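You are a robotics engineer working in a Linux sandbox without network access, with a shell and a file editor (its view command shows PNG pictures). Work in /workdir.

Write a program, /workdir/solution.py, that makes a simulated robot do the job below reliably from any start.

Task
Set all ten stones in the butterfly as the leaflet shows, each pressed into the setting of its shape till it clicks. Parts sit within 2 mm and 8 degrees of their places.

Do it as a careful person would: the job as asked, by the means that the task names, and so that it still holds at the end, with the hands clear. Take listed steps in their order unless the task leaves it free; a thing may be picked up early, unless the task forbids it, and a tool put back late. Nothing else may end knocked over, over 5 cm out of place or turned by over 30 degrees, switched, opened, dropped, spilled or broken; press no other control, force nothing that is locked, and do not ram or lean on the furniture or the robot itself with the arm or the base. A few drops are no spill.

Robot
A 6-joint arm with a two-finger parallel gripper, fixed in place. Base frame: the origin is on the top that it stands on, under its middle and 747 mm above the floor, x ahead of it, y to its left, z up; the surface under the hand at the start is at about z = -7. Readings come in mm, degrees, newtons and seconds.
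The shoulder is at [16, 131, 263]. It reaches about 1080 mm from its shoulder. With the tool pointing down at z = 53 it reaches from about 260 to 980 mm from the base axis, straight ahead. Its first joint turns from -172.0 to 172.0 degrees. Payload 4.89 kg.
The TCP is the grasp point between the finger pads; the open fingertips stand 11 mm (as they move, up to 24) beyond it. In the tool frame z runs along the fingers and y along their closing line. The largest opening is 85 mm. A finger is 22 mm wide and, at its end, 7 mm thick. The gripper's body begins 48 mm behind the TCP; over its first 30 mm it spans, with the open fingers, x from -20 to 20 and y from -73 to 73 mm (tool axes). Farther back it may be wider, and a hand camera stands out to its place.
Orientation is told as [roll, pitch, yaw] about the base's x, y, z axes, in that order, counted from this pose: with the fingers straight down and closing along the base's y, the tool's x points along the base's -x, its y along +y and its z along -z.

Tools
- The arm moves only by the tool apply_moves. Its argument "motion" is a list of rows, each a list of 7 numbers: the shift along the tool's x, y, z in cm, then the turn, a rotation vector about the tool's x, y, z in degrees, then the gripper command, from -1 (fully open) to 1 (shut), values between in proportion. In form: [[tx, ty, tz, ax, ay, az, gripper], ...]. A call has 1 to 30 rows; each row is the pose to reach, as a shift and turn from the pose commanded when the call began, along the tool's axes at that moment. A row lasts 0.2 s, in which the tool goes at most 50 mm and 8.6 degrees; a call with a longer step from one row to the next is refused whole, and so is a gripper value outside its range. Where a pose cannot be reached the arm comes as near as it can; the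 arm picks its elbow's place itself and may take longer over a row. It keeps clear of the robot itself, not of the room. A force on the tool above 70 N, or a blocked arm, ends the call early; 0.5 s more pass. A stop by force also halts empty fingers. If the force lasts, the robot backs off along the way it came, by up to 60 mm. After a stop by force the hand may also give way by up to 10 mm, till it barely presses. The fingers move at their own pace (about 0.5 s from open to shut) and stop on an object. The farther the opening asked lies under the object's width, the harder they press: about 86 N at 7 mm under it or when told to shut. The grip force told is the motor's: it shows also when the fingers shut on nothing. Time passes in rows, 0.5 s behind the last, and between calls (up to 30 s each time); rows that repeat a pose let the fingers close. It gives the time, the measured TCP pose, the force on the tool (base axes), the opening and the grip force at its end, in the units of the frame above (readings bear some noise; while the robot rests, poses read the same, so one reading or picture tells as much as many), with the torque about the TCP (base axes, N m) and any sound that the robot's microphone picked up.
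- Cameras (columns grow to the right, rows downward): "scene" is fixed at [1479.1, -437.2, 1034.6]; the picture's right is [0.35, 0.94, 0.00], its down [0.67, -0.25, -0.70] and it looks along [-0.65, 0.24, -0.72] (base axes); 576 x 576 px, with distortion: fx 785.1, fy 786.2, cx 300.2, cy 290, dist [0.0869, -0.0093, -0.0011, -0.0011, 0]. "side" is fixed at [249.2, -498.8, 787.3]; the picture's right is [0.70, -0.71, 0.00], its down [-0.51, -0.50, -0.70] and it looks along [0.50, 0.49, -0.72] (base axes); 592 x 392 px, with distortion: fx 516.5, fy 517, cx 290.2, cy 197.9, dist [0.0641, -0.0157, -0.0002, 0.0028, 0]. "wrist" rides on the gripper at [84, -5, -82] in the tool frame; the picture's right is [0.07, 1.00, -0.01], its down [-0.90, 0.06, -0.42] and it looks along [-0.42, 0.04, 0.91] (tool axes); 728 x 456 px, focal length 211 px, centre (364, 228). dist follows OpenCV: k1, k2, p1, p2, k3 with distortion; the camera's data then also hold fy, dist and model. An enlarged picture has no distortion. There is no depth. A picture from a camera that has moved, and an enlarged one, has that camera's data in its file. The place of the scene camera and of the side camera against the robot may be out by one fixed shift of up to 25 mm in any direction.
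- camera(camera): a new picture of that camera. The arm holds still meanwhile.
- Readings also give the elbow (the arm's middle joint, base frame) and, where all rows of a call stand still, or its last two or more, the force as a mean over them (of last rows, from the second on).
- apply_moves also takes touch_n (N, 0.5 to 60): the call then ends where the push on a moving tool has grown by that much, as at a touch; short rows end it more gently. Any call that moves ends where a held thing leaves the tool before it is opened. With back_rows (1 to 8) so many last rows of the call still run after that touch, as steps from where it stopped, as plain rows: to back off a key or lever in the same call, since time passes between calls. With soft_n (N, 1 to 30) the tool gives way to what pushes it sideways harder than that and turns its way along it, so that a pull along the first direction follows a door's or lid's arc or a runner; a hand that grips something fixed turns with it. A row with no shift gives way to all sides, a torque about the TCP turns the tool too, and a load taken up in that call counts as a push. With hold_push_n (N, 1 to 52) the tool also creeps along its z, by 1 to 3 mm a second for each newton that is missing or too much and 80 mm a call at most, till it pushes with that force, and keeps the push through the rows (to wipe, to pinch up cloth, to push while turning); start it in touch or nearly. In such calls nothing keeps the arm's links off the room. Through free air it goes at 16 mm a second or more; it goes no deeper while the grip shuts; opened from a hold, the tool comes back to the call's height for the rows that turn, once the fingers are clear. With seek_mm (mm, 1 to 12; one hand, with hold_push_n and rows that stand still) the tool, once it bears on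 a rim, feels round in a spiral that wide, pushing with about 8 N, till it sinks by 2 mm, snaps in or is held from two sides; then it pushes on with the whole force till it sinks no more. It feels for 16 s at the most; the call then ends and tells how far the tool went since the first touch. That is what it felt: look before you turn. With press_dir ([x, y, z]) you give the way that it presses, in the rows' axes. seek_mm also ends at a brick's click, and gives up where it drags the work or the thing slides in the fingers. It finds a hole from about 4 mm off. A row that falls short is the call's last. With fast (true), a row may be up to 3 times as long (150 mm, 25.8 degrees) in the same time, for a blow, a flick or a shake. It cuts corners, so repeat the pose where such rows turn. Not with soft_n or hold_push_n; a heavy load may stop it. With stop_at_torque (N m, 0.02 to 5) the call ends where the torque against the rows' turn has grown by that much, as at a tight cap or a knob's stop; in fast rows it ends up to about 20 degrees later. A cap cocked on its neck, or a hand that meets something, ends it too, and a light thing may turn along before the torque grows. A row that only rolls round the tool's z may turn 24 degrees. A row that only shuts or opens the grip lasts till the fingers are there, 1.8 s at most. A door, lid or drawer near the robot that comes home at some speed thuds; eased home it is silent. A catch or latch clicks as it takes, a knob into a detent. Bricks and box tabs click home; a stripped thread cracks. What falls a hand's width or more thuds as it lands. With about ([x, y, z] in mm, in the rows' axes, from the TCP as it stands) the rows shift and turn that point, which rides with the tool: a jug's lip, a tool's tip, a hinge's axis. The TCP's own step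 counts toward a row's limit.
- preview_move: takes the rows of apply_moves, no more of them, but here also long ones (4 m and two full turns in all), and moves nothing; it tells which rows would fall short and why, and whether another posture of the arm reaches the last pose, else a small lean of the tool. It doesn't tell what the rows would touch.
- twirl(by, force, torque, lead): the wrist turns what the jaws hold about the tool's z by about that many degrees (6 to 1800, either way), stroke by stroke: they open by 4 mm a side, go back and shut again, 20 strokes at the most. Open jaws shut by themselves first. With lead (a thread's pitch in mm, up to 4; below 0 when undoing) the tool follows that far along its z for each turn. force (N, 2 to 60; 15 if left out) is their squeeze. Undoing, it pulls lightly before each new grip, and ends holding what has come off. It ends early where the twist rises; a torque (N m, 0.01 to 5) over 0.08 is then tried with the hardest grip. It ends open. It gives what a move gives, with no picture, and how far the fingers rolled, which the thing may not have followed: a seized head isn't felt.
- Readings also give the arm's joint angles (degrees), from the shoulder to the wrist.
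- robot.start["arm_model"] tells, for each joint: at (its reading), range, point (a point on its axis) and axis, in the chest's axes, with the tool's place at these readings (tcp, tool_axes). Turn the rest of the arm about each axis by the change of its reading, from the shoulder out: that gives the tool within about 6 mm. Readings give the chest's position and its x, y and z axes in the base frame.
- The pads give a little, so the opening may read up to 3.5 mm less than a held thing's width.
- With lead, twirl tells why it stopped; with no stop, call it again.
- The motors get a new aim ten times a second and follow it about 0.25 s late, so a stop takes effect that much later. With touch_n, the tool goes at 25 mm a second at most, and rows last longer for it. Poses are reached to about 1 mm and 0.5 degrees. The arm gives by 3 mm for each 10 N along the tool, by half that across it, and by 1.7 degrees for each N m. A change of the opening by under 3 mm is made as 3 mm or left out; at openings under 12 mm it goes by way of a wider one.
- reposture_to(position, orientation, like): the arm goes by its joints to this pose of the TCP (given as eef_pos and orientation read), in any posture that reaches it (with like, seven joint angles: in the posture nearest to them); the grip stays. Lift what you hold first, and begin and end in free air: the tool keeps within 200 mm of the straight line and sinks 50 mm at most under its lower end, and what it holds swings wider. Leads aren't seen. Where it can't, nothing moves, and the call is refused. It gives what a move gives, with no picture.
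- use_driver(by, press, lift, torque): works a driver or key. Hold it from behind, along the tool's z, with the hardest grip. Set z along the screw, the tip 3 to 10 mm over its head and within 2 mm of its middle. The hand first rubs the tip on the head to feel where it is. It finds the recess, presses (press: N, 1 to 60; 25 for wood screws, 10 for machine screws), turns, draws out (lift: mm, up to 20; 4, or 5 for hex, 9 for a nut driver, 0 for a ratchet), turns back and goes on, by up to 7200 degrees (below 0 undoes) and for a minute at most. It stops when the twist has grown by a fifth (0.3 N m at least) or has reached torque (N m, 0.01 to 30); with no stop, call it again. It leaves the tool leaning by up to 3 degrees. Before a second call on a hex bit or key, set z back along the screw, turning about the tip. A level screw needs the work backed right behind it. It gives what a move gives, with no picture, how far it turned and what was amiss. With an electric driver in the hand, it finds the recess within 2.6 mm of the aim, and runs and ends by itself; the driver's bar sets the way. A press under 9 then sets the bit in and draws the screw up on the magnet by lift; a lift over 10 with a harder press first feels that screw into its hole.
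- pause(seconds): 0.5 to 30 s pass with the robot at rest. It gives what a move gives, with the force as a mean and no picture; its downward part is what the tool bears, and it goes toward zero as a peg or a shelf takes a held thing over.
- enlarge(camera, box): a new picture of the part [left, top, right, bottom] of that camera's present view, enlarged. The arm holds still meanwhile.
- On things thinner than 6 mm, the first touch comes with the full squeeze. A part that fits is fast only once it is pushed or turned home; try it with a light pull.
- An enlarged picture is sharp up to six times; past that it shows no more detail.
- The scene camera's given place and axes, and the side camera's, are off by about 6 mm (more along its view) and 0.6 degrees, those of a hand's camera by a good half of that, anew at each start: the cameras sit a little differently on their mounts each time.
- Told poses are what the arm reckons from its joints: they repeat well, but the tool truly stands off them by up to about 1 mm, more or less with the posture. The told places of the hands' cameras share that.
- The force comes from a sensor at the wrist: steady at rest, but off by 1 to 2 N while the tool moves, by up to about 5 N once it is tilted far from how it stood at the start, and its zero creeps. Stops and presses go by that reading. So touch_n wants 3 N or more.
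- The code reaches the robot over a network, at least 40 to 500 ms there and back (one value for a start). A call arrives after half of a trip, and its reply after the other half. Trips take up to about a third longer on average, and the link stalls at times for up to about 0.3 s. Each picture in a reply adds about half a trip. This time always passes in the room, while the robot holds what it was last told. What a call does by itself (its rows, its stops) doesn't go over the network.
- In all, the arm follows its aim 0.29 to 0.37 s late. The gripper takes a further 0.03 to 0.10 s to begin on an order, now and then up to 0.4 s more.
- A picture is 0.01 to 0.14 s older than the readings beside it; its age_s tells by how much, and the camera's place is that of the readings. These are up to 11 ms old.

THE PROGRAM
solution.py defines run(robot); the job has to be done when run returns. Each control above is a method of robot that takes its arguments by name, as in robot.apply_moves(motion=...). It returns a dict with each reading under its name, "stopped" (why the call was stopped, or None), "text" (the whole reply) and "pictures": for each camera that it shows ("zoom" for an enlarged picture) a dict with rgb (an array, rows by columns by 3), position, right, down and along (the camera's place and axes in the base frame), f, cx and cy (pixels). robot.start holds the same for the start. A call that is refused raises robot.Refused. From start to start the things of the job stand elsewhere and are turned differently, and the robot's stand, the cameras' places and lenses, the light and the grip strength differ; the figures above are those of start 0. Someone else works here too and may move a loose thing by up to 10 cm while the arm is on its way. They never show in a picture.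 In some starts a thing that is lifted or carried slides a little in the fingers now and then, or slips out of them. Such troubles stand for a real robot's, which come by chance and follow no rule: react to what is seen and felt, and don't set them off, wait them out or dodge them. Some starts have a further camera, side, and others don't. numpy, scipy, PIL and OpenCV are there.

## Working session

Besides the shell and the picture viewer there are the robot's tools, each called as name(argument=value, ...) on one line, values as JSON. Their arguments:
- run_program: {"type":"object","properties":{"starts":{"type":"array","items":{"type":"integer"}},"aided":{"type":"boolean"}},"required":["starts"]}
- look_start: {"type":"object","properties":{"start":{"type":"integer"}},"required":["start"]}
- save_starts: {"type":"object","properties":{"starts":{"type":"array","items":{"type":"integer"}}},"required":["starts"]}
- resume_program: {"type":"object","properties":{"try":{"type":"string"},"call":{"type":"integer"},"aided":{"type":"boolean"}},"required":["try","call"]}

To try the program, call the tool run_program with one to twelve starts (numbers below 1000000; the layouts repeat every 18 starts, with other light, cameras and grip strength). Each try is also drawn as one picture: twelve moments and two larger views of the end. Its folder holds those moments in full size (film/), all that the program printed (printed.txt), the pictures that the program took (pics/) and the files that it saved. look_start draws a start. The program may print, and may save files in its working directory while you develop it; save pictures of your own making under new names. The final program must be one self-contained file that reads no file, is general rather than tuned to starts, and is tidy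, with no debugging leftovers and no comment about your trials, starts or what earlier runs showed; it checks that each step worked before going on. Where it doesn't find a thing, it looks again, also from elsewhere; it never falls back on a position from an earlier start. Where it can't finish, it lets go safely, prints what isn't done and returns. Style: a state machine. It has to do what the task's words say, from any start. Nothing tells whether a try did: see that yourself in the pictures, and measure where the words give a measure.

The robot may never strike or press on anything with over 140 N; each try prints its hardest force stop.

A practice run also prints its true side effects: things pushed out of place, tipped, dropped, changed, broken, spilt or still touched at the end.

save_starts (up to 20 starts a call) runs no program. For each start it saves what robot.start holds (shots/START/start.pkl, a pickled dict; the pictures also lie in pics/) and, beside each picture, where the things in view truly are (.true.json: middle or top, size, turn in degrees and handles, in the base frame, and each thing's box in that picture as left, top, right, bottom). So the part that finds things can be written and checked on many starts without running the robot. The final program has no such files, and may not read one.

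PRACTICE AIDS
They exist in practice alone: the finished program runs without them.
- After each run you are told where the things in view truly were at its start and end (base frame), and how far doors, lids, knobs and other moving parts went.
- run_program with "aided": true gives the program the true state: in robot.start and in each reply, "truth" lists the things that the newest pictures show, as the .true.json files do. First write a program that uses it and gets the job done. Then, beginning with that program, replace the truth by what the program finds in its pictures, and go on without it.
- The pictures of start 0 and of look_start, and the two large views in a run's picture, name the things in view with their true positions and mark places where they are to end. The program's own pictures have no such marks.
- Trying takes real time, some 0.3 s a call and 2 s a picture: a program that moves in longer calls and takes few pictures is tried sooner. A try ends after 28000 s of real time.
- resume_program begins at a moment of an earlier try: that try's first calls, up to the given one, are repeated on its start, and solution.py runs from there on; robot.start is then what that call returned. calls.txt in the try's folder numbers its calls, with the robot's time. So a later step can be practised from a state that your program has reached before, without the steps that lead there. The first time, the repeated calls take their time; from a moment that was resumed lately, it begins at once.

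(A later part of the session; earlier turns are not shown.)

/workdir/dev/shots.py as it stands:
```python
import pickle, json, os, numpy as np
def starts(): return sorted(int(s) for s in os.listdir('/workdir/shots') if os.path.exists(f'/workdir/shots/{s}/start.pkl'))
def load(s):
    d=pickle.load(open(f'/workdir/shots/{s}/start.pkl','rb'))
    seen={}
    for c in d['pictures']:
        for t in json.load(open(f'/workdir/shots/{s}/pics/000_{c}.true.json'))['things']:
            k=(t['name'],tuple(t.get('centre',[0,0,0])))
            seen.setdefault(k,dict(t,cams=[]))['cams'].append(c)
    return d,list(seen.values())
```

```bash
cd /workdir && cat src/c_stone.py; sed -n 305,318p src/f_job.py
```

```text
# ---------------------------------------------------------------- seeing the stones

@dataclass(frozen=True, eq=False)
class Stone:
    cut: Cut
    place: np.ndarray       # the middle of its girdle
    axes: np.ndarray
    scale: float

    @property
    def yaw(self):
        return bearing(self.axes[:, 0])

    @property
    def tilt(self):
        return np.degrees(np.arccos(np.clip(self.axes[2, 2], -1, 1)))

    def point(self, xy, height=GIRDLE):
        """Where nominal points of the stone are."""
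        return self.place + self.scale * at_height(xy, height - GIRDLE) @ self.axes.T

    def rings(self):
        """The corners of its top facet, its girdle and its foot."""
        outline = self.cut.outline
        return np.array([self.point((outline + outline.mean(0)) / 2, STONE_TOP),
                         self.point(outline), self.point(outline, FOOT)])

    def corners(self):
        """Those of its rings and of its underside."""
        return np.vstack([*self.rings(), self.point(0.9 * self.cut.outline, 0)])

    def moved(self, change):
        return replace(self, place=self.place + change[:3], axes=turn(change[3:]) @ self.axes)

    @property
    def lowest(self):
        return self.corners()[:, 2].min()

    def resting(self, floor, eye):
        """The stone moved along the line of sight till it rests on a floor."""
        ray = eye - self.place
        return replace(self, place=self.place + ray * (floor - self.lowest) / ray[2])


@dataclass(frozen=True, eq=False)
class Blob:
    """A patch with the colour and about the size of a stone."""
    cut: Cut
    place: np.ndarray
    hull: np.ndarray
    merit: float


def tints(image):
    return np.log((image[..., [0, 2]] + 12) / (image[..., [1]] + 12))


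def light_colour(view, plaque):
    """The colour of the light, as the plaque's grey board shows it."""
    spots = [(x, y) for x in (-102, 102) for y in range(-70, 71, 5)]
    grey = np.nanmedian(sample(view.rgb, view.project(plaque.point([spots], BOARD_TOP)))[0], axis=0)
    return grey / grey[1]


def area_and_middle(corners):
    moments = cv2.moments(np.asarray(corners, np.float32))
    return moments["m00"], np.array([moments["m10"], moments["m01"]]) / max(moments["m00"], 1e-9)


def find_blobs(view, centre, reach, step, light, scale, cuts=CUTS):
    """The blobs in the level square round centre.

    A blob has the more merit, the nearer its colour and size are to a stone's, and the longer
    it keeps that size as the tolerance for its colour grows.
    """
    image, points = view.from_above(centre, reach, step)
    tint = tints(np.nan_to_num(image / light))
    blobs = []
    for cut in cuts:
        likeness = tint @ unit(np.array(cut.tint)) - 0.7 * np.abs(
            tint @ unit(np.array([-cut.tint[1], cut.tint[0]])))
        nominal = area_and_middle(cut.outline * scale)[0]
        stacks = []
        for level in np.arange(0.8, 0.02, -0.04):
            for contour in cv2.findContours((likeness > level).astype(np.uint8), cv2.RETR_EXTERNAL,
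                                            cv2.CHAIN_APPROX_SIMPLE)[0]:
                filled = cv2.contourArea(contour) * step ** 2
                if not 0.4 * nominal < filled < 1.9 * nominal:
                    continue
                corners = cv2.convexHull(contour)[:, 0]
                hull = points[corners[:, 1], corners[:, 0], :2]
                area, middle = area_and_middle(hull)
                length = np.linalg.norm(hull[:, None] - hull, axis=-1).max()
                if filled < 0.6 * area or length > 1.5 * scale * np.ptp(cut.outline):
                    continue
                stack = next((s for s in stacks if apart(s[-1][0], middle) < 6), [])
                if not stack:
                    stacks.append(stack)
                stack.append((middle, hull, corners))
        for stack in stacks:
            middle, hull, corners = stack[len(stack) * 2 // 3]
            inside = cv2.fillConvexPoly(np.zeros(likeness.shape, np.uint8), corners, 1) > 0
            purest = likeness[inside] >= np.median(likeness[inside])
            colour = np.median(tint[inside][purest], axis=0)
            richness = np.linalg.norm(colour) / np.linalg.norm(cut.tint)
            colour = colour / np.clip(richness, 1, 1 + 0.3 * view.detail(centre))
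            stray = np.linalg.norm(colour - cut.tint) / np.linalg.norm(cut.tint)
            flank = GIRDLE * apart(view.place, middle) / (view.place[2] - centre[2])
            size = np.log(area_and_middle(hull)[0] / (0.8 * (nominal + flank * np.sqrt(nominal))))
            if len(stack) > 1 and stray < 0.65:
                blobs.append(Blob(cut, np.r_[middle, centre[2]], hull,
                                  min(len(stack), 6) / 6 * (1 - stray) / (1 + 5 * size ** 2)))
    return blobs


def merged(blobs):
    """One blob for each place where there are any, of the cut with the most merit there."""
    totals = [sum(other.merit for other in blobs
                  if other.cut is blob.cut and apart(other.place, blob.place) < 7)
              for blob in blobs]
    kept = []
    for total, blob in sorted(zip(totals, blobs), key=lambda pair: -pair[0] - pair[1].merit):
        if all(apart(blob.place, other.place) > 13 for other in kept):
            kept.append(replace(blob, merit=total))
    return kept


def upright_match(blob, scale):
    """The upright stone whose outline covers a blob best."""
    middle = area_and_middle(blob.cut.outline * scale)[1]
    hull = (blob.hull - blob.place[:2]).astype(np.float32)
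    yaws = np.arange(0, blob.cut.period, 2.0)
    shared = np.array([cv2.intersectConvexConvex(
        hull, ((blob.cut.outline * scale - middle) @ spin(yaw)[:2, :2].T).astype(np.float32))[0]
        for yaw in yaws])
    axes = spin(yaws[shared.argmax()])
    return Stone(blob.cut, blob.place - axes @ at_height(middle, 0), axes, scale)


def edge_steps(view, image, gap, stone, aside=0.0):
    """By how much the colour changes across a stone's edges, or a few gaps aside from them,
    and how much of each edge is in view."""
    rings = stone.rings()
    onward, eye = np.roll(rings, -1, axis=1), unit(view.place - rings)
    flanks = (unit(np.cross(onward[1:] - rings[1:], rings[:2] - rings[1:])) * eye[1:]).sum(-1)
    top = eye[:1] @ stone.axes[:, 2]
    facing = np.clip(4 * np.vstack([top, flanks, -top]) - 1, 0, 1)
    shown = np.vstack([np.maximum(facing[:3], facing[1:]) * [[2], [1], [1]],
                       np.clip(-20 * flanks * np.roll(flanks, 1, axis=1), 0, 1)])
    corners = view.project(rings)
    starts = np.vstack([corners, corners[:2]]).reshape(-1, 1, 2)
    sides = np.vstack([np.roll(corners, -1, axis=1), corners[1:]]).reshape(-1, 1, 2) - starts
    across = gap * unit(sides[..., ::-1] * [1, -1])
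    pixels = starts + sides * np.linspace(0.1, 0.9, 12)[:, None] + aside * across
    steps = np.nan_to_num(sample(image, pixels + across) - sample(image, pixels - across))
    return (np.linalg.norm(steps.reshape(-1, 3, 4, 3).mean(2), axis=-1),
            shown.ravel() * np.linalg.norm(sides, axis=-1).ravel())


def fit_stone(views, guesses, freedoms, floors=(-np.inf, np.inf)):
    """The stone that fits the pictures' edges best, going on from these guesses, and how
    much its edges stand out from their surroundings: 0 for not at all, 1 at the most.

    Each row of freedoms is a shift and a turn that the stone may make, in any amount.
    A fit counts the less the farther its lowest point is outside the range of floors.
    """
    def contrast(stone):
        edges = [edge_steps(*picture, stone) for picture in pictures]
        return sum(np.sqrt(steps).mean(1) @ lengths / (lengths.sum() + 1e-9)
                   for steps, lengths in edges)

    def judged(stone):
        total = length = 1e-9
        for picture in pictures:
            (on, lengths), (left, _), (right, _) = (edge_steps(*picture, stone, aside)
                                                    for aside in (0, -4, 4))
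            beside = (left + right) / 2
            total += ((on - beside) / (on + beside + 0.02)).mean(1) @ lengths
            length += lengths.sum()
        astray = max(abs(stone.lowest - np.clip(stone.lowest, *floors)) - 1.2, 0)
        return total - 0.1 * (1 + astray) * length, stone, total / length

    for softness in (0.5, 0.25, 0.12):
        gaps = [max(softness * view.detail(guesses[0].place), 0.9) for view in views]
        pictures = [(view, blur(np.log(view.rgb + 20), gap), gap) for view, gap in zip(views, gaps)]
        fits = []
        for guess in guesses:
            amounts, _ = climb(lambda x: contrast(guess.moved(x @ freedoms)),
                               np.zeros(len(freedoms)), np.full(len(freedoms), softness))
            fits.append(judged(guess.moved(amounts @ freedoms)))
        fits.sort(key=lambda fit: -fit[0])
        guesses = [fit[1] for fit in fits[:max(3, len(fits) * 2 // 3)]]
    return fits[0][1:]


ANYHOW = np.diag([1, 1, 1, 5, 5, 5.0])
ON_A_TOP = ANYHOW[[0, 1, 5]]


def ways_to_lie(cut):
    """Sets of tilts and twists, each with the number of guesses that it is worth: on a flank,
    on a facet of the crown, upside down, and leaning anyhow."""
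    depths = [((cut.outline - cut.outline.mean(0)) @ spin(side)[:2, 0]).max() for side in cut.sides]
    slopes = np.degrees(np.arctan2(2 * (STONE_TOP - GIRDLE), depths))
    return [([(90, -side) for side in cut.sides], 6),
            (list(zip(180 - slopes, -cut.sides)), 3),
            ([(180, 0)], 2),
            (list(product(range(0, 180, 15), np.arange(0, cut.period, 15))), 12)]


def silhouette_matches(views, blobs, scale):
    """The poses of a stone, lying anyhow, that best give its blobs in several views."""
    cut, directions = blobs[0].cut, polygon(24, 1, 1)
    eyes = np.array([view.place for view in views])
    rays = unit(np.array([blob.place for blob in blobs]) - eyes)
    square = np.eye(3) - rays[:, :, None] * rays[:, None, :]
    middle = np.linalg.solve(square.sum(0), np.einsum("vij,vj->i", square, eyes))
    corners = Stone(cut, np.zeros(3), np.eye(3), scale).rings().reshape(-1, 3)

    def misfit(points):
        shadows = [eye + (points - eye) * (blob.place[2] - eye[2]) / (points - eye)[..., 2:]
                   for eye, blob in zip(eyes, blobs)]
        return np.concatenate([(shadow[..., :2] @ directions.T).max(-2)
                               - (blob.hull @ directions.T).max(0)
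                               for shadow, blob in zip(shadows, blobs)], axis=-1)

    slopes = misfit(middle + np.eye(3)[:, None]) - misfit(middle[None])
    matches = []
    for ways, count in ways_to_lie(cut):
        attitudes = Rotation.from_euler("ZYZ", [
            (heading, *way) for way in ways for heading in range(0, 360, count)],
            degrees=True).as_matrix()
        places = middle - attitudes @ corners.mean(0)
        errors = misfit(places[:, None] + corners @ attitudes.transpose(0, 2, 1))
        shifts = errors @ np.linalg.pinv(slopes)
        order = np.argsort((errors - shifts @ slopes).std(1))
        same = np.array([spin(twist) for twist in np.arange(0, 360, cut.period)])
        for _ in range(count):
            for k in order[:1]:
                matches.append(Stone(cut, places[k] - shifts[k], attitudes[k], scale))
                nearness = np.einsum("nij,mij->nm", attitudes[order], attitudes[k] @ same).max(1)
                order = order[nearness < 1 + 2 * np.cos(np.radians(28))]
    return matches


def fit_anyhow(views, blobs, upright, floors):
    """As fit_stone, for a stone that may lie in any way; a blob is None where none was seen."""
    eye, guesses = views[0].place, []
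    outlined = [(view, blob) for view, blob in zip(views, blobs) if blob is not None]
    if len(outlined) > 1:
        guesses = [match.resting(np.clip(match.lowest, *floors), eye)
                   for match in silhouette_matches(*zip(*outlined), upright.scale)]
    for floor in np.arange(floors[0], floors[1] + 1, 2.0):
        raised = upright.resting(floor, eye)
        starts = [raised.moved(np.array(amounts) @ ON_A_TOP)
                  for amounts in product((-1.5, 1.5), (-1.5, 1.5), (0,))]
        guesses.append(fit_stone(views[:1], [raised] + starts, ON_A_TOP)[0])
    return fit_stone(views, guesses, ANYHOW, floors)


                break
        points = np.vstack(room)
        other = self.plaque.beyond(points) > 12
        for blob in self.blobs:
            other &= ((KDTree(blob.hull).query(points[:, :2])[0] > 14)
                      | (points[:, 2] > self.table + 25))
        self.room = thinned(points[other])
        return self.locate

    # ------------------------------------------------------------ states: setting one stone

    def likeliest_blob(self, cut):
        """Takes a stone of this cut from the map: first the one just handled, or one on the
        plaque; for want of any, a surplus one of a like colour."""
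```

```bash
cd /workdir && cat dev/hook.py dev/build.sh dev/log.py dev/see.py dev/x_drop.py; ls runs | tail -8; python3 dev/log.py 032_start111 800 1573 | grep -v "SURVEY\|RECOVER\|LOCATE\|STUDY\|GRASP" | cut -c1-170
```

```text
# ---- dev hooks
import pickle as _pk, time as _tm
_LOG = open('dev.txt', 'w'); _PICS = []; _NOW = ['']
def _p(*a): print(*a, file=_LOG, flush=True)
def _r(x, n=1): return np.round(np.asarray(x, float), n).tolist()
class _Rec:
    def __init__(s, robot): s._r = robot; s.start = robot.start; s.Refused = robot.Refused; s.truth = robot.start.get('truth'); s.n = 0
    def __getattr__(s, name):
        f = getattr(s._r, name)
        def call(**kw):
            s.n += 1; r = f(**kw)
            if r.get('truth'): s.truth = r['truth']
            if name == 'apply_moves':
                extra = [l for l in r['text'].split('\n') if not l.startswith(('elbow', 'chest', 'joint', 'clock', 'eef', 'orient', 'wrist_f', 'mean f', 'ft_t', 'gripper_', 'stops so'))]
                if extra or 'hold_push_n' in kw: _p('    #%d' % s.n, {k: v for k, v in kw.items() if k != 'motion'}, r['eef_pos'], r['wrist_force'], r['gripper_width'], ' | '.join(extra)[:200])
            return r
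        return call
def _wrap(cls, name, after):
    f = getattr(cls, name) if cls else globals()[name]
    def g(*a, **k):
        r = f(*a, **k); after(r, *a, **k); return r
    g.__name__ = name
    if cls: setattr(cls, name, g)
    else: globals()[name] = g
def _true(name, place):
    T = [t for t in _J.robot.truth or [] if name in t['name']]
    if not T: return ''
    t = min(T, key=lambda t: apart(t['centre'], place)); return 'TRUE %s %s tilt %s' % (t['centre'], t['yaw'], t['tilt'])
def _state(name):
    f = getattr(Job, name)
    def g(self, *a):
        _NOW[0] = name
        _p('%s #%d t=%.0f real=%.0f' % (name.upper(), self.robot.n, self.hand.reading['clock'], _tm.time() - _T0), self.todo[0][0].name if self.todo else '', _r(self.hand.place), _r(self.hand.yaw), self.hand.width)
        try: return f(self, *a)
        except Exception as e: _p('  !!', name, repr(e)); raise
    g.__name__ = name; setattr(Job, name, g)
for _n in 'find_plaque calibrate feel_height survey locate grasp carry align press release put_down recover press_top study inspect'.split():
    if hasattr(Job, _n): _state(_n)
_wrap(None, 'fit_stone', lambda r, v, g, *a, **k: _NOW[0] == 'study' and len(v) == 1 or (_p('  fit #%d' % _J.robot.n, _r(r[0].place), 'yaw %.1f tilt %.1f sharp %.2f' % (r[0].yaw, r[0].tilt, r[1]), 'd', _r((r[0].place - g[0].place) @ _J.hand.axes), _r(wrap(r[0].yaw - g[0].yaw)), _true(r[0].cut.name, r[0].place)), _PICS.append(('fit', _J.robot.n, _NOW[0], r[0].cut.name, r[0].place, r[0].axes, r[0].scale, g[0].place, g[0].axes))))
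_wrap(None, 'fit_plaque', lambda r, v, p, *a, **k: _NOW[0] == 'calibrate' and len(v) < 7 and r[1] > .8 or _p('  plaque #%d' % _J.robot.n, _r(r[0].place), 'yaw %.1f S %.3f share %.2f' % (r[0].yaw, r[0].scale, r[1]), _true('plaque', p.place)))
_wrap(Job, 'choose_grip', lambda r, j: _p('  choose', _r(r.place), 'yaw %.0f lean %.0f width %.1f play %.1f plain %d cost %.2f' % (r.yaw, r.lean, r.width, r.play, r.plain, r.cost)))
_wrap(Job, 'survey', lambda r, j: _p('  blobs', [(b.cut.name, _r(b.place[:2], 0), _r(b.merit)) for b in j.blobs], len(j.room)))
_wrap(Job, 'feel_height', lambda r, j: _p('  table %.2f' % j.table, 'mount', _r(j.hand.mount, 2)))
_wrap(Hand, 'look', lambda r, h, *a: _PICS.append(('look', _J.robot.n, _NOW[0], h.place, h.axes, h.width, h.mount, _J.robot.truth)))
_wrap(Hand, 'pick', lambda r, h: _p('  pick', r, h.width, h.reading['gripper_force'], _r(h.place)))
_wrap(Hand, 'grip', lambda r, h, o: _J.table is None or _p('  grip', _r(o), h.width, 'F', h.reading['gripper_force'], h.reading['wrist_force'], 'clear %.0f' % clearance(_J.room, h.place, h.axes, 30), 'swing %.0f' % h.reading['joint angles'][-1]))
def run(robot):
    global _J, _T0
    _T0 = _tm.time(); rec = _Rec(robot)
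    if 'scene' not in robot.start.get('pictures', {}):
        rec.start = dict(robot.pause(seconds=0.5)); rec.start['pictures'] = {c: robot.camera(camera=c)['pictures'][c] for c in ('scene', 'wrist')}
    _J = Job(rec)
    try: _J.run()
    finally:
        _p('END real=%.0f' % (_tm.time() - _T0)); pl = _J.plaque
        _pk.dump(dict(pics=_PICS, room=_J.room, table=_J.table, light=_J.light, plaque=pl and (pl.place, pl.yaw, pl.scale)), open('dev.pkl', 'wb'))
#!/bin/bash
cd /workdir; cat src/*.py > solution.py; [ "$1" = final ] || cat dev/hook.py $1 >> solution.py; python3 -m py_compile solution.py
import sys,re,glob
f=glob.glob('/workdir/runs/%s/dev.txt'%sys.argv[1])[0]; a,b=map(int,sys.argv[2:4]); n=0
L=open(f).readlines()
for l,nx in zip(L,L[1:]+['']):
    if l.startswith('  fit') and nx.split()[:2]==l.split()[:2]: continue
    m=re.search(r'#(\d+)',l); n=int(m[1]) if m else n
    if a<=n<=b and not l.rstrip().endswith(' N') and not l.startswith(tuple(['  plaque','  blobs'] if len(sys.argv)<5 else ['zz'])): print(l.rstrip()[:230])
# usage: see.py cols scale run:n[,n..] ...
exec(open('/workdir/dev/lib.py').read())
ims=[]
for a in sys.argv[3:]:
    name,ns=a.split(':'); R=Run(name)
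    for n in map(int,ns.split(',')):
        n=min(R.looks,key=lambda k:abs(k-n)); v=R.view(n); im=u8(v.rgb)
        if n in R.fits:
            f=R.fits[n]; st=Stone([c for c in CUTS if c.name==f[3]][0],f[4],f[5],f[6])
            for ring in v.project(st.rings()): cv2.polylines(im,[np.round(ring*16).astype(np.int32)],True,(0,255,255),1,cv2.LINE_AA,4)
        cv2.putText(im,'%s #%d %s'%(name,n,R.state(n)),(5,22),0,.7,(255,255,255),2); ims.append(im)
mont(ims,int(sys.argv[1]),'/tmp/m.png',float(sys.argv[2]))

# ---- practice: let each stone go once on its way
_carry = Job.carry; _dropped = set()
def _dropping(self):
    hand = self.hand; k = len(self.done); rng = np.random.default_rng(int(abs(hand.place[0]) * 10))
    if k in _dropped: return _carry(self)
    _dropped.add(k); home = self.at_home(*self.todo[0]).place
    p = hand.aim + (home - hand.aim) * rng.uniform(0.35, 1); yaw = easy_yaw(p) - 90 + rng.uniform(-15, 15)
    self.travel(at_height(p, self.table + 85), yaw, pace=20)
    hand.move(hand.aim, yaw, rng.uniform(45, 75))
    hand.grip(hand.width + 6); hand.grip(SHUT)
    raise Trouble('DROPPED')
Job.carry = _dropping
028_start111
029_start111
030_start112
031_start112
032_start111
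032_start113
032_start114
032_start116
    #802 {'touch_n': 4} [3.9, 590.6, 26.7] [-3.0, 3.0, -0.6] 18.7 stopped in row 7: the force on the tool changed by as much as was asked; the commanded pose now lies on 
  grip 24.7 24.4 F 0.0 [-2.5, 2.5, -1.6] clear 11 swing 42
  fit #808 [-12.1, 587.4, 15.3] yaw -138.1 tilt 0.0 sharp 0.14 d [0.4, 0.8, 0.0] -0.1 TRUE [-14.0, 586.0, 18.0] -85.0 tilt 90
  fit #817 [-16.5, 586.2, 18.4] yaw -82.6 tilt 92.6 sharp 0.36 d [-0.5, -0.2, -0.1] 1.4 TRUE [-14.0, 586.0, 18.0] -85.0 tilt 90
  fit #824 [-13.6, 555.1, 0.1] yaw -99.7 tilt 0.0 sharp 0.15 d [-1.1, 1.1, -0.0] 4.3 TRUE [-14.0, 554.0, -2.0] 79.0 tilt 180
  fit #833 [-14.3, 554.1, -5.1] yaw 78.6 tilt 177.2 sharp 0.57 d [-4.2, -0.3, 6.8] -95.4 TRUE [-14.0, 554.0, -2.0] 79.0 tilt 180
  choose [-14.9, 555.4, 21.6] yaw -75 lean -25 width 26.7 play 9.0 plain 0 cost 10.07
  fit #837 [-14.3, 553.2, -5.1] yaw 66.8 tilt 177.2 sharp 0.21 d [-0.7, -0.3, 0.3] -11.8 TRUE [-14.0, 554.0, -2.0] 79.0 tilt 180
  fit #840 [-12.5, 551.7, -5.1] yaw 75.2 tilt 177.2 sharp 0.30 d [-2.4, 1.1, 1.1] -3.4 TRUE [-14.0, 554.0, -2.0] 79.0 tilt 180
  grip 25.2 26.4 F 4.1 [-0.1, -0.4, 0.8] clear -3 swing 164
  grip 22.0 26.4 F 22.5 [-0.5, -0.6, 0.8] clear -3 swing 164
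  grip 18.8 26.0 F 41.6 [-0.5, -0.6, 0.2] clear -3 swing 164
  pick True 26.0 41.3 [-15.0, 554.4, 37.5]
PUT_DOWN #851 t=1400 real=1199 drop [-15.0, 554.4, 37.5] -75.6 26.0
    #858 {'touch_n': 4} [7.6, 586.6, 26.5] [-2.5, 2.9, -0.4] 26.0 stopped in row 8: the force on the tool changed by as much as was asked; the commanded pose now lies on 
  grip 32.0 31.7 F 0.1 [-2.2, 3.0, -1.3] clear 9 swing 41
  fit #864 [-14.4, 589.8, 15.3] yaw -4.0 tilt 0.0 sharp 0.13 d [-0.2, -0.4, 0.0] -18.0 TRUE [-14.0, 589.0, 12.0] 91.0 tilt 90
  fit #873 [-16.9, 589.3, 11.9] yaw 91.0 tilt 89.8 sharp 0.42 d [0.2, -0.0, 0.0] 1.0 TRUE [-14.0, 589.0, 12.0] 91.0 tilt 90
  choose [-12.9, 588.9, 30.1] yaw 1 lean 0 width 26.2 play 4.5 plain 0 cost 2.30
  fit #877 [-16.8, 589.3, 11.9] yaw 90.8 tilt 89.8 sharp 0.56 d [-0.1, -0.1, 0.0] -0.2 TRUE [-14.0, 589.0, 12.0] 91.0 tilt 90
  fit #880 [-16.8, 589.5, 11.9] yaw 90.9 tilt 89.8 sharp 0.57 d [-0.1, 0.2, -0.0] -0.1 TRUE [-14.0, 589.0, 12.0] 91.0 tilt 90
  grip 24.7 25.3 F 0.6 [-0.4, -0.9, 0.3] clear 13 swing 83
  grip 21.5 24.0 F 17.0 [-0.7, -0.6, 2.6] clear 13 swing 83
  grip 18.3 24.0 F 33.0 [-0.9, -1.4, 3.6] clear 13 swing 83
  grip 15.1 23.1 F 41.6 [-0.5, -0.5, 0.2] clear 14 swing 83
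  pick True 23.1 41.3 [-12.7, 589.1, 45.9]
PUT_DOWN #892 t=1474 real=1272 drop [-12.7, 589.1, 45.9] 1.5 23.1
    #899 {'touch_n': 4} [-0.5, 587.6, 28.4] [-2.2, 2.5, -0.3] 18.7 stopped in row 5: the force on the tool changed by as much as was asked; the commanded pose now lies on
  grip 24.7 24.9 F 0.0 [-2.0, 2.7, -1.0] clear 10 swing 42
  fit #905 [-19.8, 588.9, 15.3] yaw 64.2 tilt 0.0 sharp 0.67 d [-0.5, 0.0, 0.0] -1.8 TRUE [-19.0, 589.0, 11.0] 64.0 tilt 0
  fit #914 [-19.4, 589.0, 13.6] yaw 64.3 tilt 0.7 sharp 0.66 d [-1.1, 3.4, -0.8] -97.7 TRUE [-19.0, 589.0, 11.0] 64.0 tilt 0
  choose [-15.1, 587.0, 33.8] yaw 141 lean 0 width 18.6 play 9.0 plain 1 cost 0.03
  fit #918 [-19.5, 589.0, 13.6] yaw 64.4 tilt 0.0 sharp 0.68 d [-0.1, 0.1, -0.0] 0.2 TRUE [-19.0, 589.0, 11.0] 64.0 tilt 0
  fit #921 [-19.4, 589.0, 13.6] yaw 64.4 tilt 0.0 sharp 0.71 d [0.0, 0.0, -0.0] 0.2 TRUE [-19.0, 589.0, 11.0] 64.0 tilt 0
  grip 17.1 18.5 F 20.3 [-0.6, -1.1, 0.4] clear 14 swing -57
  grip 0.0 18.5 F 42.9 [-0.5, -0.9, 0.2] clear 14 swing -57
  fit #925 [-19.3, 588.8, 22.7] yaw 64.7 tilt 0.0 sharp 0.63 d [0.1, 0.0, 0.0] 0.2 TRUE [-19.0, 589.0, 20.0] 64.0 tilt 0
CARRY #925 t=1537 real=1337 drop [-15.3, 587.0, 43.0] 141.2 18.5
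ALIGN #929 t=1543 real=1342 drop [-51.0, 616.5, 54.5] 75.3 18.5
  fit #930 [-51.2, 620.7, 34.0] yaw -0.9 tilt 0.4 sharp 0.51 d [0.2, 0.0, 0.1] 0.2 TRUE [-51.0, 621.0, 31.0] -1.0 tilt 0
  fit #934 [-51.0, 621.3, 22.4] yaw -1.8 tilt 0.4 sharp 0.52 d [-0.3, -0.0, -0.1] -0.9 TRUE [-51.0, 621.0, 20.0] -1.0 tilt 0
  fit #938 [-51.9, 620.6, 23.3] yaw -0.8 tilt 0.3 sharp 0.52 d [0.1, 0.3, 0.0] 0.6 TRUE [-52.0, 620.0, 21.0] -1.0 tilt 0
  fit #942 [-50.2, 620.4, 22.5] yaw -2.3 tilt 0.4 sharp 0.52 d [-0.0, -0.6, -0.0] -0.9 TRUE [-50.0, 620.0, 20.0] -1.0 tilt 0
PRESS #945 t=1560 real=1362 drop [-50.9, 616.6, 43.8] 76.4 18.5
    #946 {'hold_push_n': 5.0} [-51.1, 616.5, 37.0] [0.9, -0.7, 4.7] 18.5
    #947 {'hold_push_n': 13} [-51.1, 616.6, 36.0] [-0.6, -1.3, 11.1] 18.5 heard: snap
    #948 {'hold_push_n': 1} [-51.1, 616.7, 36.0] [-0.6, -1.4, 2.7] 18.5
  grip 24.5 24.4 F 0.0 [-0.5, -0.6, 0.2] clear 45 swing 12
  fit #953 [7.9, 909.9, 0.1] yaw -54.4 tilt 0.0 sharp 0.63 d [-0.1, 0.0, 0.0] -0.4 TRUE [8.0, 910.0, -2.0] -54.0 tilt 0
  choose [4.0, 907.1, 20.2] yaw 23 lean 0 width 18.6 play 9.0 plain 1 cost 0.03
  fit #957 [8.1, 909.8, 0.1] yaw -54.2 tilt 0.0 sharp 0.67 d [-0.1, -0.1, 0.0] 0.2 TRUE [8.0, 910.0, -2.0] -54.0 tilt 0
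  fit #960 [8.0, 909.7, 0.1] yaw -54.7 tilt 0.0 sharp 0.72 d [-0.1, -0.2, 0.0] -0.3 TRUE [8.0, 910.0, -2.0] -54.0 tilt 0
  grip 17.1 18.5 F 19.7 [-0.7, -0.8, 0.2] clear 45 swing 62
  grip 0.0 18.5 F 42.5 [-0.4, -0.6, 0.2] clear 45 swing 62
  fit #964 [8.0, 910.2, 9.2] yaw -54.2 tilt 0.0 sharp 0.61 d [-0.0, 1.3, -0.0] 0.5 TRUE [8.0, 910.0, 7.0] -54.0 tilt 0
  grip 24.5 24.4 F 0.0 [-1.9, 2.1, -1.6] clear 45 swing 66
  grip 0.0 0.0 F 30.7 [-1.8, 2.0, -1.3] clear 45 swing 66
  grip 0.0 0.0 F 31.4 [-0.3, -0.7, 0.2] clear 45 swing 89
  fit #1037 [-49.0, 722.9, 15.3] yaw 37.9 tilt 0.0 sharp 0.24 d [-0.3, -0.3, 0.0] 3.9 TRUE [-49.0, 723.0, 11.0] -145.0 tilt 180
  fit #1046 [-49.1, 723.3, 9.0] yaw -144.6 tilt 178.9 sharp 0.58 d [-1.8, 3.3, 4.7] -96.6 TRUE [-49.0, 723.0, 11.0] -145.0 tilt 180
  choose [-43.7, 727.4, 34.2] yaw 215 lean -25 width 28.4 play 9.0 plain 0 cost 8.57
  fit #1051 [-48.7, 723.6, 9.0] yaw -145.1 tilt 178.9 sharp 0.23 d [0.4, 0.0, -0.2] -0.5 TRUE [-49.0, 723.0, 11.0] -145.0 tilt 180
  fit #1054 [-48.1, 723.7, 9.0] yaw -145.2 tilt 178.9 sharp 0.35 d [0.9, 0.3, -0.4] -0.6 TRUE [-49.0, 723.0, 11.0] -145.0 tilt 180
  grip 26.9 28.4 F 4.3 [-0.3, 0.4, -0.8] clear 15 swing -137
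  grip 23.7 28.4 F 26.4 [-0.5, 0.4, -0.5] clear 15 swing -137
  pick True 28.4 26.1 [-43.4, 727.7, 49.9]
PUT_DOWN #1064 t=1756 real=1538 drop [-43.4, 727.7, 49.9] 215.5 28.4
    #1072 {'touch_n': 4} [4.6, 588.3, 26.4] [-1.7, 2.8, -0.7] 28.4 stopped in row 7: the force on the tool changed by as much as was asked; the commanded pose now lies on
  grip 34.4 34.1 F 0.0 [-1.6, 3.0, -1.3] clear 22 swing 41
  fit #1078 [-13.0, 581.8, 15.3] yaw -173.1 tilt 0.0 sharp 0.13 d [-0.6, 0.6, -0.0] 18.9 TRUE [-13.0, 582.0, 12.0] 90.0 tilt 90
  fit #1087 [-7.7, 582.2, 12.4] yaw -88.8 tilt 90.2 sharp 0.28 d [-7.8, -0.5, -0.2] -178.8 TRUE [-13.0, 582.0, 12.0] 90.0 tilt 90
  fit #1094 [-27.2, 582.1, 15.3] yaw -151.1 tilt 0.0 sharp 0.32 d [-0.3, -0.0, -0.0] 2.9 TRUE [-27.0, 581.0, 11.0] 29.0 tilt 180
  fit #1103 [-27.1, 581.9, 8.7] yaw 28.6 tilt 179.4 sharp 0.73 d [-0.6, -3.3, 5.9] -85.4 TRUE [-27.0, 581.0, 11.0] 29.0 tilt 180
  choose [-18.2, 586.5, 32.5] yaw 209 lean -25 width 28.4 play 9.0 plain 0 cost 8.53
  fit #1107 [-27.3, 581.3, 8.7] yaw 28.2 tilt 179.4 sharp 0.40 d [-0.4, 0.4, 0.2] -0.4 TRUE [-27.0, 581.0, 11.0] 29.0 tilt 180
  fit #1110 [-26.9, 581.7, 8.7] yaw 28.9 tilt 179.4 sharp 0.29 d [0.0, 0.2, -0.0] 0.3 TRUE [-27.0, 581.0, 11.0] 29.0 tilt 180
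  grip 26.9 28.4 F 3.4 [-0.4, -0.1, -0.9] clear 14 swing -134
  grip 23.7 28.4 F 26.4 [-0.5, 0.0, -0.3] clear 14 swing -134
  pick True 28.4 25.9 [-17.9, 586.5, 48.4]
PUT_DOWN #1120 t=1873 real=1659 drop [-17.9, 586.5, 48.4] 208.6 28.4
    #1128 {'touch_n': 4} [2.2, 589.5, 26.3] [-1.9, 2.4, -0.7] 28.4 stopped in row 7: the force on the tool changed by as much as was asked; the commanded pose now lies on
  grip 34.4 34.1 F 0.1 [-1.4, 2.6, -1.2] clear 21 swing 42
  fit #1134 [-14.0, 593.0, 15.3] yaw 3.4 tilt 0.0 sharp 0.10 d [-0.9, -0.5, 0.0] -22.6 TRUE [-15.0, 592.0, 12.0] 103.0 tilt 90
  fit #1143 [-9.2, 593.8, 12.3] yaw -75.4 tilt 89.7 sharp 0.28 d [-7.8, 1.2, -0.2] -177.4 TRUE [-15.0, 592.0, 12.0] 103.0 tilt 90
  choose [-9.4, 587.0, 33.5] yaw -76 lean 0 width 12.5 play 9.0 plain 0 cost 3.40
  fit #1147 [-9.1, 594.0, 12.3] yaw -76.2 tilt 89.7 sharp 0.40 d [0.2, 0.1, 0.0] -0.7 TRUE [-15.0, 592.0, 12.0] 103.0 tilt 90
  fit #1150 [-9.0, 593.9, 12.3] yaw -76.0 tilt 89.7 sharp 0.43 d [0.1, 0.2, 0.0] -0.6 TRUE [-15.0, 592.0, 12.0] 103.0 tilt 90
  grip 11.0 13.6 F 19.0 [-0.5, -1.0, 0.1] clear 20 swing 160
  pick True 13.6 19.5 [-9.0, 587.0, 50.0]
PUT_DOWN #1159 t=1946 real=1730 drop [-9.0, 587.0, 50.0] -75.9 13.6
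    #1166 {'touch_n': 4} [-22.7, 589.9, 38.5] [-0.3, -1.1, 0.3] 13.6 stopped in row 8: the force on the tool changed by as much as was asked; the commanded pose now lies 
  grip 19.6 19.6 F 0.0 [-0.2, -0.8, -0.3] clear 25 swing 165
  fit #1172 [-20.4, 589.1, 15.3] yaw 13.1 tilt 0.0 sharp 0.11 d [0.7, 1.8, 0.0] -0.9 TRUE [-22.0, 586.0, 12.0] 103.0 tilt 90
  fit #1181 [-24.4, 585.5, 17.8] yaw 96.9 tilt 85.8 sharp 0.18 d [0.3, -0.4, -6.2] -5.1 TRUE [-22.0, 586.0, 12.0] 103.0 tilt 90
  !! study Trouble('the drop stone does not show how it lies')
  grip 0.0 0.0 F 34.8 [0.0, -1.1, -0.4] clear 45 swing 160
  fit #1249 [-21.1, 586.1, 15.3] yaw 40.2 tilt 0.0 sharp 0.10 d [-0.3, -0.7, 0.0] 22.2 TRUE [-22.0, 586.0, 12.0] 103.0 tilt 90
  fit #1258 [-24.1, 585.1, 12.2] yaw 101.6 tilt 89.6 sharp 0.35 d [0.2, 0.1, -0.1] -0.4 TRUE [-22.0, 586.0, 12.0] 103.0 tilt 90
    #1261 {'touch_n': 4} [-30.1, 579.9, 42.8] [-0.2, -1.1, -0.3] 0.0 stopped in row 7: the force on the tool changed by as much as was asked; the commanded pose now lies 
  fit #1265 [-22.1, 589.0, 15.3] yaw 0.5 tilt 0.0 sharp 0.08 d [0.9, -1.8, -0.0] -11.5 TRUE [-20.0, 586.0, 12.0] 103.0 tilt 90
  fit #1274 [-22.2, 585.5, 19.0] yaw -85.3 tilt 82.9 sharp 0.23 d [-0.2, -0.1, -7.5] 172.7 TRUE [-20.0, 586.0, 12.0] 103.0 tilt 90
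  choose [-18.2, 588.3, 33.7] yaw 9 lean 0 width 19.5 play 9.0 plain 0 cost 2.13
  fit #1278 [-23.0, 585.6, 19.0] yaw -84.7 tilt 82.9 sharp 0.07 d [0.7, 0.2, -0.0] 0.6 TRUE [-20.0, 586.0, 12.0] 103.0 tilt 90
  !! grasp Trouble('the drop stone is not where it was')
  grip 0.0 0.0 F 34.4 [-0.2, -1.3, 0.1] clear 33 swing 76
  fit #1345 [-16.4, 587.1, 15.3] yaw -13.3 tilt 0.0 sharp 0.16 d [0.9, -3.1, 0.0] -23.3 TRUE [-20.0, 586.0, 12.0] 103.0 tilt 90
  fit #1354 [-21.4, 585.7, 11.0] yaw 102.2 tilt 89.4 sharp 0.17 d [0.3, -0.8, 0.8] 0.2 TRUE [-20.0, 586.0, 12.0] 103.0 tilt 90
    #1357 {'touch_n': 4} [-27.9, 580.7, 42.5] [-0.2, -0.8, 0.1] 0.0 stopped in row 7: the force on the tool changed by as much as was asked; the commanded pose now lies o
  fit #1361 [-16.3, 590.4, 15.3] yaw 21.0 tilt 0.0 sharp 0.07 d [0.9, 1.2, 0.0] 7.0 TRUE [-17.0, 587.0, 12.0] 104.0 tilt 90
  fit #1370 [-13.3, 587.9, 15.4] yaw 86.8 tilt 101.3 sharp 0.16 d [-0.2, 6.3, -3.6] -15.2 TRUE [-17.0, 587.0, 12.0] 104.0 tilt 90
  choose [-16.8, 588.2, 32.2] yaw 176 lean 0 width 25.3 play 4.5 plain 0 cost 2.98
  fit #1375 [-12.5, 587.4, 15.4] yaw 85.8 tilt 101.3 sharp 0.07 d [0.9, 0.4, 0.0] -1.0 TRUE [-17.0, 587.0, 12.0] 104.0 tilt 90
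  !! grasp Trouble('the drop stone is not where it was')
  grip 0.0 0.0 F 34.4 [-0.4, -0.6, -0.2] clear 45 swing -91
  fit #1442 [-16.0, 587.8, 15.3] yaw 12.8 tilt 0.0 sharp 0.10 d [0.5, 0.3, 0.0] 4.8 TRUE [-17.0, 587.0, 12.0] 104.0 tilt 90
  fit #1451 [-20.0, 586.4, 12.0] yaw 102.6 tilt 89.3 sharp 0.28 d [-0.3, 0.2, -0.2] 0.6 TRUE [-17.0, 587.0, 12.0] 104.0 tilt 90
    #1455 {'touch_n': 4} [-26.6, 581.4, 42.9] [-0.1, -0.9, -0.1] 0.0 stopped in row 6: the force on the tool changed by as much as was asked; the commanded pose now lies 
  fit #1459 [-15.9, 587.7, 15.3] yaw 0.5 tilt 0.0 sharp 0.13 d [-1.0, -1.0, 0.0] -19.5 TRUE [-16.0, 587.0, 12.0] 104.0 tilt 90
  fit #1468 [-18.7, 586.6, 10.3] yaw 129.5 tilt 103.5 sharp 0.17 d [0.2, -0.4, 1.2] 27.5 TRUE [-16.0, 587.0, 12.0] 104.0 tilt 90
  choose [-14.2, 587.3, 28.7] yaw 30 lean 0 width 27.1 play 9.0 plain 0 cost 2.83
  fit #1472 [-20.6, 587.7, 10.3] yaw 115.8 tilt 103.5 sharp 0.09 d [1.1, 1.9, 0.0] -13.6 TRUE [-16.0, 587.0, 12.0] 104.0 tilt 90
  !! grasp Trouble('the drop stone is not where it was')
  grip 0.0 0.0 F 34.6 [-0.1, -0.4, -0.5] clear 34 swing 54
  fit #1539 [-15.4, 587.2, 15.3] yaw 43.8 tilt 0.0 sharp 0.15 d [-0.6, -1.2, -0.0] 21.8 TRUE [-16.0, 587.0, 12.0] 104.0 tilt 90
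  fit #1548 [-18.5, 586.7, 11.8] yaw 103.9 tilt 90.0 sharp 0.40 d [0.2, -0.1, 0.2] 1.9 TRUE [-16.0, 587.0, 12.0] 104.0 tilt 90
    #1551 {'touch_n': 4} [-24.5, 581.6, 42.7] [-0.4, -0.8, -1.1] 0.0 stopped in row 7: the force on the tool changed by as much as was asked; the commanded pose now lies 
  fit #1555 [-13.4, 588.1, 15.3] yaw 39.1 tilt 0.0 sharp 0.15 d [-1.6, -1.1, -0.0] 17.1 TRUE [-14.0, 588.0, 12.0] 104.0 tilt 90
  fit #1564 [-10.3, 588.6, 8.7] yaw -133.5 tilt 137.4 sharp 0.18 d [-5.7, 2.6, 3.2] 124.5 TRUE [-14.0, 588.0, 12.0] 104.0 tilt 90
  choose [-8.4, 592.0, 33.0] yaw 219 lean -25 width 29.5 play 9.0 plain 0 cost 7.35
  fit #1569 [-10.6, 588.6, 8.7] yaw -135.8 tilt 137.4 sharp 0.14 d [-0.2, -0.2, 0.1] -2.3 TRUE [-14.0, 588.0, 12.0] 104.0 tilt 90
  fit #1572 [-10.0, 588.4, 8.7] yaw -133.7 tilt 137.4 sharp 0.06 d [0.1, 0.4, -0.0] -0.2 TRUE [-14.0, 588.0, 12.0] 104.0 tilt 90
  !! grasp Trouble('the drop stone is not where it was')
END real=2425
```

```bash
cd /workdir && cat dev/t_pose.py dev/lib.py dev/ed.py dev/rep.py; sed -n 1,75p src/a_head.py
```

```text
exec(open('/workdir/dev/lib.py').read())
from multiprocessing import Pool
cv2.setNumThreads(1)
def cases():
    yield from staged()
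    for d in sorted(glob.glob('/workdir/runs/0[2-9][0-9]_start*/dev.pkl')):
        name=d.split('/')[-2]
        if name<'022': continue
        R=Run(name); ns=sorted(R.looks); last=None
        for i,n in enumerate(ns[:-3]):
            if R.state(n)=='locate' and all(R.state(m)=='study' for m in ns[i+1:i+4]) and n in R.fits and R.truth(n):
                f=R.fits[n]; T=[t for t in R.truth(n) if f[3] in t['name'] and apart(t['centre'],f[4])<14]
                if T and (T[0]['tilt']>3 or last!=f[3]):
                    last=f[3]; yield R,[c for c in CUTS if c.name==f[3]][0],np.array(T[0]['centre']),T[0]['tilt'],ns[i:i+4]
C=list(cases())
def one(k):
    R,cut,c,tilt,ns=C[k]; S=R.plaque.scale; V=[R.view(n) for n in ns]; t0=time.time()
    lv=at_height(c,R.table+S*(GIRDLE+GOLD_TOP*(c[2]>R.table+17)))
    B=[min(merged([b for b in find_blobs(v,lv,36,.25,R.light,S,[cut]) if b.merit>.2]),default=None,key=lambda b:apart(b.place,c)) for v in V]
    o=[(v,b) for v,b in zip(V,B) if b]
    if len(o)<2 or B[0] is None: return '%s %s %s tilt %s NOBLOB %s'%(R.dir[-12:],ns[0],cut.name,tilt,[b is not None for b in B])
    up,s0=fit_stone(V[:1],[upright_match(B[0],S)],ON_A_TOP)
    st,sh=fit_anyhow(V,B,up,R.table+S*np.array([14*(c[2]>R.table+19),20.5*(c[2]>R.table+14)]))
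    return '%s %4d %-7s z %4.1f tilt %3d -> %3d  d %.1f sharp %.2f (up %.2f) %.0fs %s'%(R.dir[-12:],ns[0],cut.name,c[2]-R.table,tilt,st.tilt,apart(st.corners().mean(0),c),sh,s0,time.time()-t0,'BAD' if abs(st.tilt-tilt)>8 else '')
if __name__=='__main__':
    with Pool(2) as P: L=P.map(one,[k for k in range(len(C)) if C[k][3]>3 or len(sys.argv)>1],1)
    print('\n'.join(L))
import sys, glob, pickle, time, os
sys.path.insert(0,'/workdir/dev')
for _f in sorted(glob.glob('/workdir/src/*.py')): exec(compile(open(_f).read(),_f,'exec'))
from mont import mont
import shots
def scanlog(s):
    f=sorted(glob.glob(f'/workdir/runs/01[4-7]_start{s}/log.pkl'))[-1]
    L=pickle.load(open(f,'rb')); T={}
    for t,k,r in L:
        for x in r.get('truth') or []: T[(x['name'],tuple(np.round(np.array(x['centre'])/5)))]=x
    V={}
    for t,k,r in L[1:]: V.setdefault(t,[]).append(View(list(r['pictures'].values())[0]))
    T=list(T.values()); p=[t for t in T if 'plaque' in t['name']][0]; S=p['size'][0]/220
    return V,T,Plaque(np.r_[p['centre'][:2],p['foot_top_z'][0]+16*S],p['yaw'],S)
def u8(im): return np.nan_to_num(im).clip(0,255).astype(np.uint8)[...,::-1].copy()
import json
class Run:
    def __init__(s, name):
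        s.dir=sorted(glob.glob(f'/workdir/runs/{name}*'))[-1] if not os.path.isdir(f'/workdir/runs/{name}') else f'/workdir/runs/{name}'
        s.d=pickle.load(open(s.dir+'/dev.pkl','rb'))
        files=sorted(glob.glob(s.dir+'/pics/*_zoom.png'), key=lambda f:int(os.path.basename(f).split('_')[0]))
        s.looks={r[1]:(r,f) for r,f in zip([r for r in s.d['pics'] if r[0]=='look'],files)}
        s.fits={r[1]:r for r in s.d['pics'] if r[0]=='fit'}
        s.light=s.d['light']; s.table=s.d['table']; s.plaque=s.d['plaque'] and Plaque(*s.d['plaque'])
    def view(s,n):
        r,f=s.looks[n]; p=json.load(open(f[:-4]+'.json')); p['rgb']=cv2.imread(f)[...,::-1]
        return View(p,r[6])
    def truth(s,n): return s.looks[n][0][7]
    def state(s,n): return s.looks[n][0][2]
def staged():
    for name in sorted(os.path.basename(d) for d in glob.glob('/workdir/runs/021_start*')):
        R=Run(name); G={}
        for n in R.looks:
            if R.state(n).startswith('study'): G.setdefault(R.state(n),[]).append(n)
        for k,ns in G.items():
            w=k.split(); c=np.array(eval(k[k.index('['):k.index(']')+1]))
            if c[2]>-50: yield R,[x for x in CUTS if x.name==w[1]][0],c,float(w[-1]),ns
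import glob
def _f(k): return glob.glob('/workdir/src/*%s.py'%k)[0] if '/' not in k else '/workdir/'+k
def sub(k,a,b):
    s=open(_f(k)).read(); assert s.count(a)>=1,(k,a); open(_f(k),'w').write(s.replace(a,b,1))
def cut(k,a,b,new):
    s=open(_f(k)).read(); i=s.index(a); j=s.index(b,i); open(_f(k),'w').write(s[:i]+new+s[j:])
import sys,glob,re,collections
for f in sorted(glob.glob('/workdir/runs/%s_start*/dev.txt'%sys.argv[1])):
    L=open(f).read().splitlines(); C=collections.Counter(l.split()[0] for l in L if l[0]!=' ')
    print(f.split('/')[3],L[-1],{k.lower():v for k,v in C.items() if k in('SURVEY','STUDY','PUT_DOWN','PRESS_TOP','PRESS','CALIBRATE')},'snap@',' '.join((re.search(r"_n': (\d+)",l) or [0,'?'])[1] for l in L if 'snap' in l),'seeks',sum('seek' in l for l in L),'minclear',min([int(m) for l in L for m in re.findall(r'clear (-?\d+)',l)]+[99]))
    n=''
    for l in L:
        n=(re.search(r'#\d+',l) or [n])[0]
        if '!!' in l and 'DROPPED' not in l: print('   ',n,l[:110])
    if len(sys.argv)>2:
        st='';o=''
        for l in L:
            if l[0]!=' ':
                st=l.split()[0]
                if st=='PUT_DOWN': o+=' put'
                if st=='PRESS':
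                    if o: print('   ',l.split()[1],l.split()[4],o)
                    o=''
            m=re.search(r'fit #(\d+).*? tilt (\S+) sharp (\S+).*?(?:TRUE.*tilt (\d+))?$',l)
            if m and st=='STUDY': o+=' [#%s %.0f/%s %s]'%(m[1],float(m[2]),m[4],m[3])
            if '!!' in l and 'DROPPED' not in l: o+=' !'
"""Sets the ten stones of the jewelled butterfly, in the leaflet's order.

Lengths are in mm and angles in degrees, in the robot's base frame unless said otherwise.
"""
from collections import Counter
from dataclasses import dataclass, replace
from functools import cached_property, partial
from itertools import product

import cv2
import numpy as np
from scipy import ndimage
from scipy.interpolate import CubicSpline
from scipy.optimize import least_squares, minimize
from scipy.spatial import KDTree
from scipy.spatial.transform import Rotation
from scipy.special import softmax


# ---------------------------------------------------------------- geometry

UP = np.array([0.0, 0.0, 1.0])


def spin(yaw):
    c, s = np.cos(np.radians(yaw)), np.sin(np.radians(yaw))
    return np.array([[c, -s, 0.0], [s, c, 0.0], [0.0, 0.0, 1.0]])


def turn(vector):
    return Rotation.from_rotvec(vector, degrees=True).as_matrix()


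def turn_vector(matrix):
    return Rotation.from_matrix(matrix).as_rotvec(degrees=True)


def wrap(angle, period=360.0):
    return (angle + period / 2) % period - period / 2


def bearing(vector):
    return np.degrees(np.arctan2(vector[1], vector[0]))


def unit(vectors):
    return vectors / (np.linalg.norm(vectors, axis=-1, keepdims=True) + 1e-12)


def apart(a, b):
    """Level distance of two points."""
    return float(np.hypot(a[0] - b[0], a[1] - b[1]))


def at_height(points, z):
    points = np.asarray(points, float)[..., :2]
    return np.concatenate([points, np.full(points.shape[:-1] + (1,), float(z))], axis=-1)


def polygon(corners, a, b):
    angles = np.arange(corners) * 2 * np.pi / corners
    return np.column_stack([a * np.cos(angles), b * np.sin(angles)])


def mirrored(half):
    """The whole anticlockwise outline, from its right half listed bottom to top."""
    return np.array(half + [(-x, y) for x, y in half[::-1] if x > 0], float)


def traced(corners):
    """Points all along a closed polygon."""
    return np.vstack([np.linspace(a, b, int(np.linalg.norm(b - a) / 2) + 2)[1:]
                      for a, b in zip(corners, np.roll(corners, -1, axis=0))])
```

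```bash
cd /workdir && grep -n "70\b.*N\|above" runs/032_start114/dev.txt | cut -c1-220 | head; grep -n "!!" runs/032_start11[346]/dev.txt | cut -c1-140
```

```text
57:    #257 {'touch_n': 4} [683.0, 5.3, 37.9] [0.2, -0.5, 1.4] 16.3 stopped in row 8: the force on the tool passed its limit at 70 N (the readings are from after the stop); the commanded pose is now the measured one
runs/032_start113/dev.txt:465:  !! grasp Trouble('the square stone is not where it was')
runs/032_start113/dev.txt:502:  !! grasp Trouble('the square stone is not where it was')
runs/032_start113/dev.txt:515:  !! grasp Trouble('the square stone is not where it was')
runs/032_start113/dev.txt:529:  !! grasp Trouble('the fingers do not get down to the stone')
runs/032_start113/dev.txt:544:  !! grasp Trouble('the square stone is not where it was')
runs/032_start113/dev.txt:558:  !! grasp Trouble('the fingers do not get down to the stone')
runs/032_start114/dev.txt:468:  !! grasp Trouble('the square stone is not where it was')
runs/032_start116/dev.txt:130:  !! grasp Trouble('the oval stone is not where it was')
runs/032_start116/dev.txt:152:  !! put_down Trouble('stopped in row 9: the held thing left the tool; the commanded pose is now the measured 
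runs/032_start116/dev.txt:518:  !! grasp Trouble('the square stone is not where it was')
```

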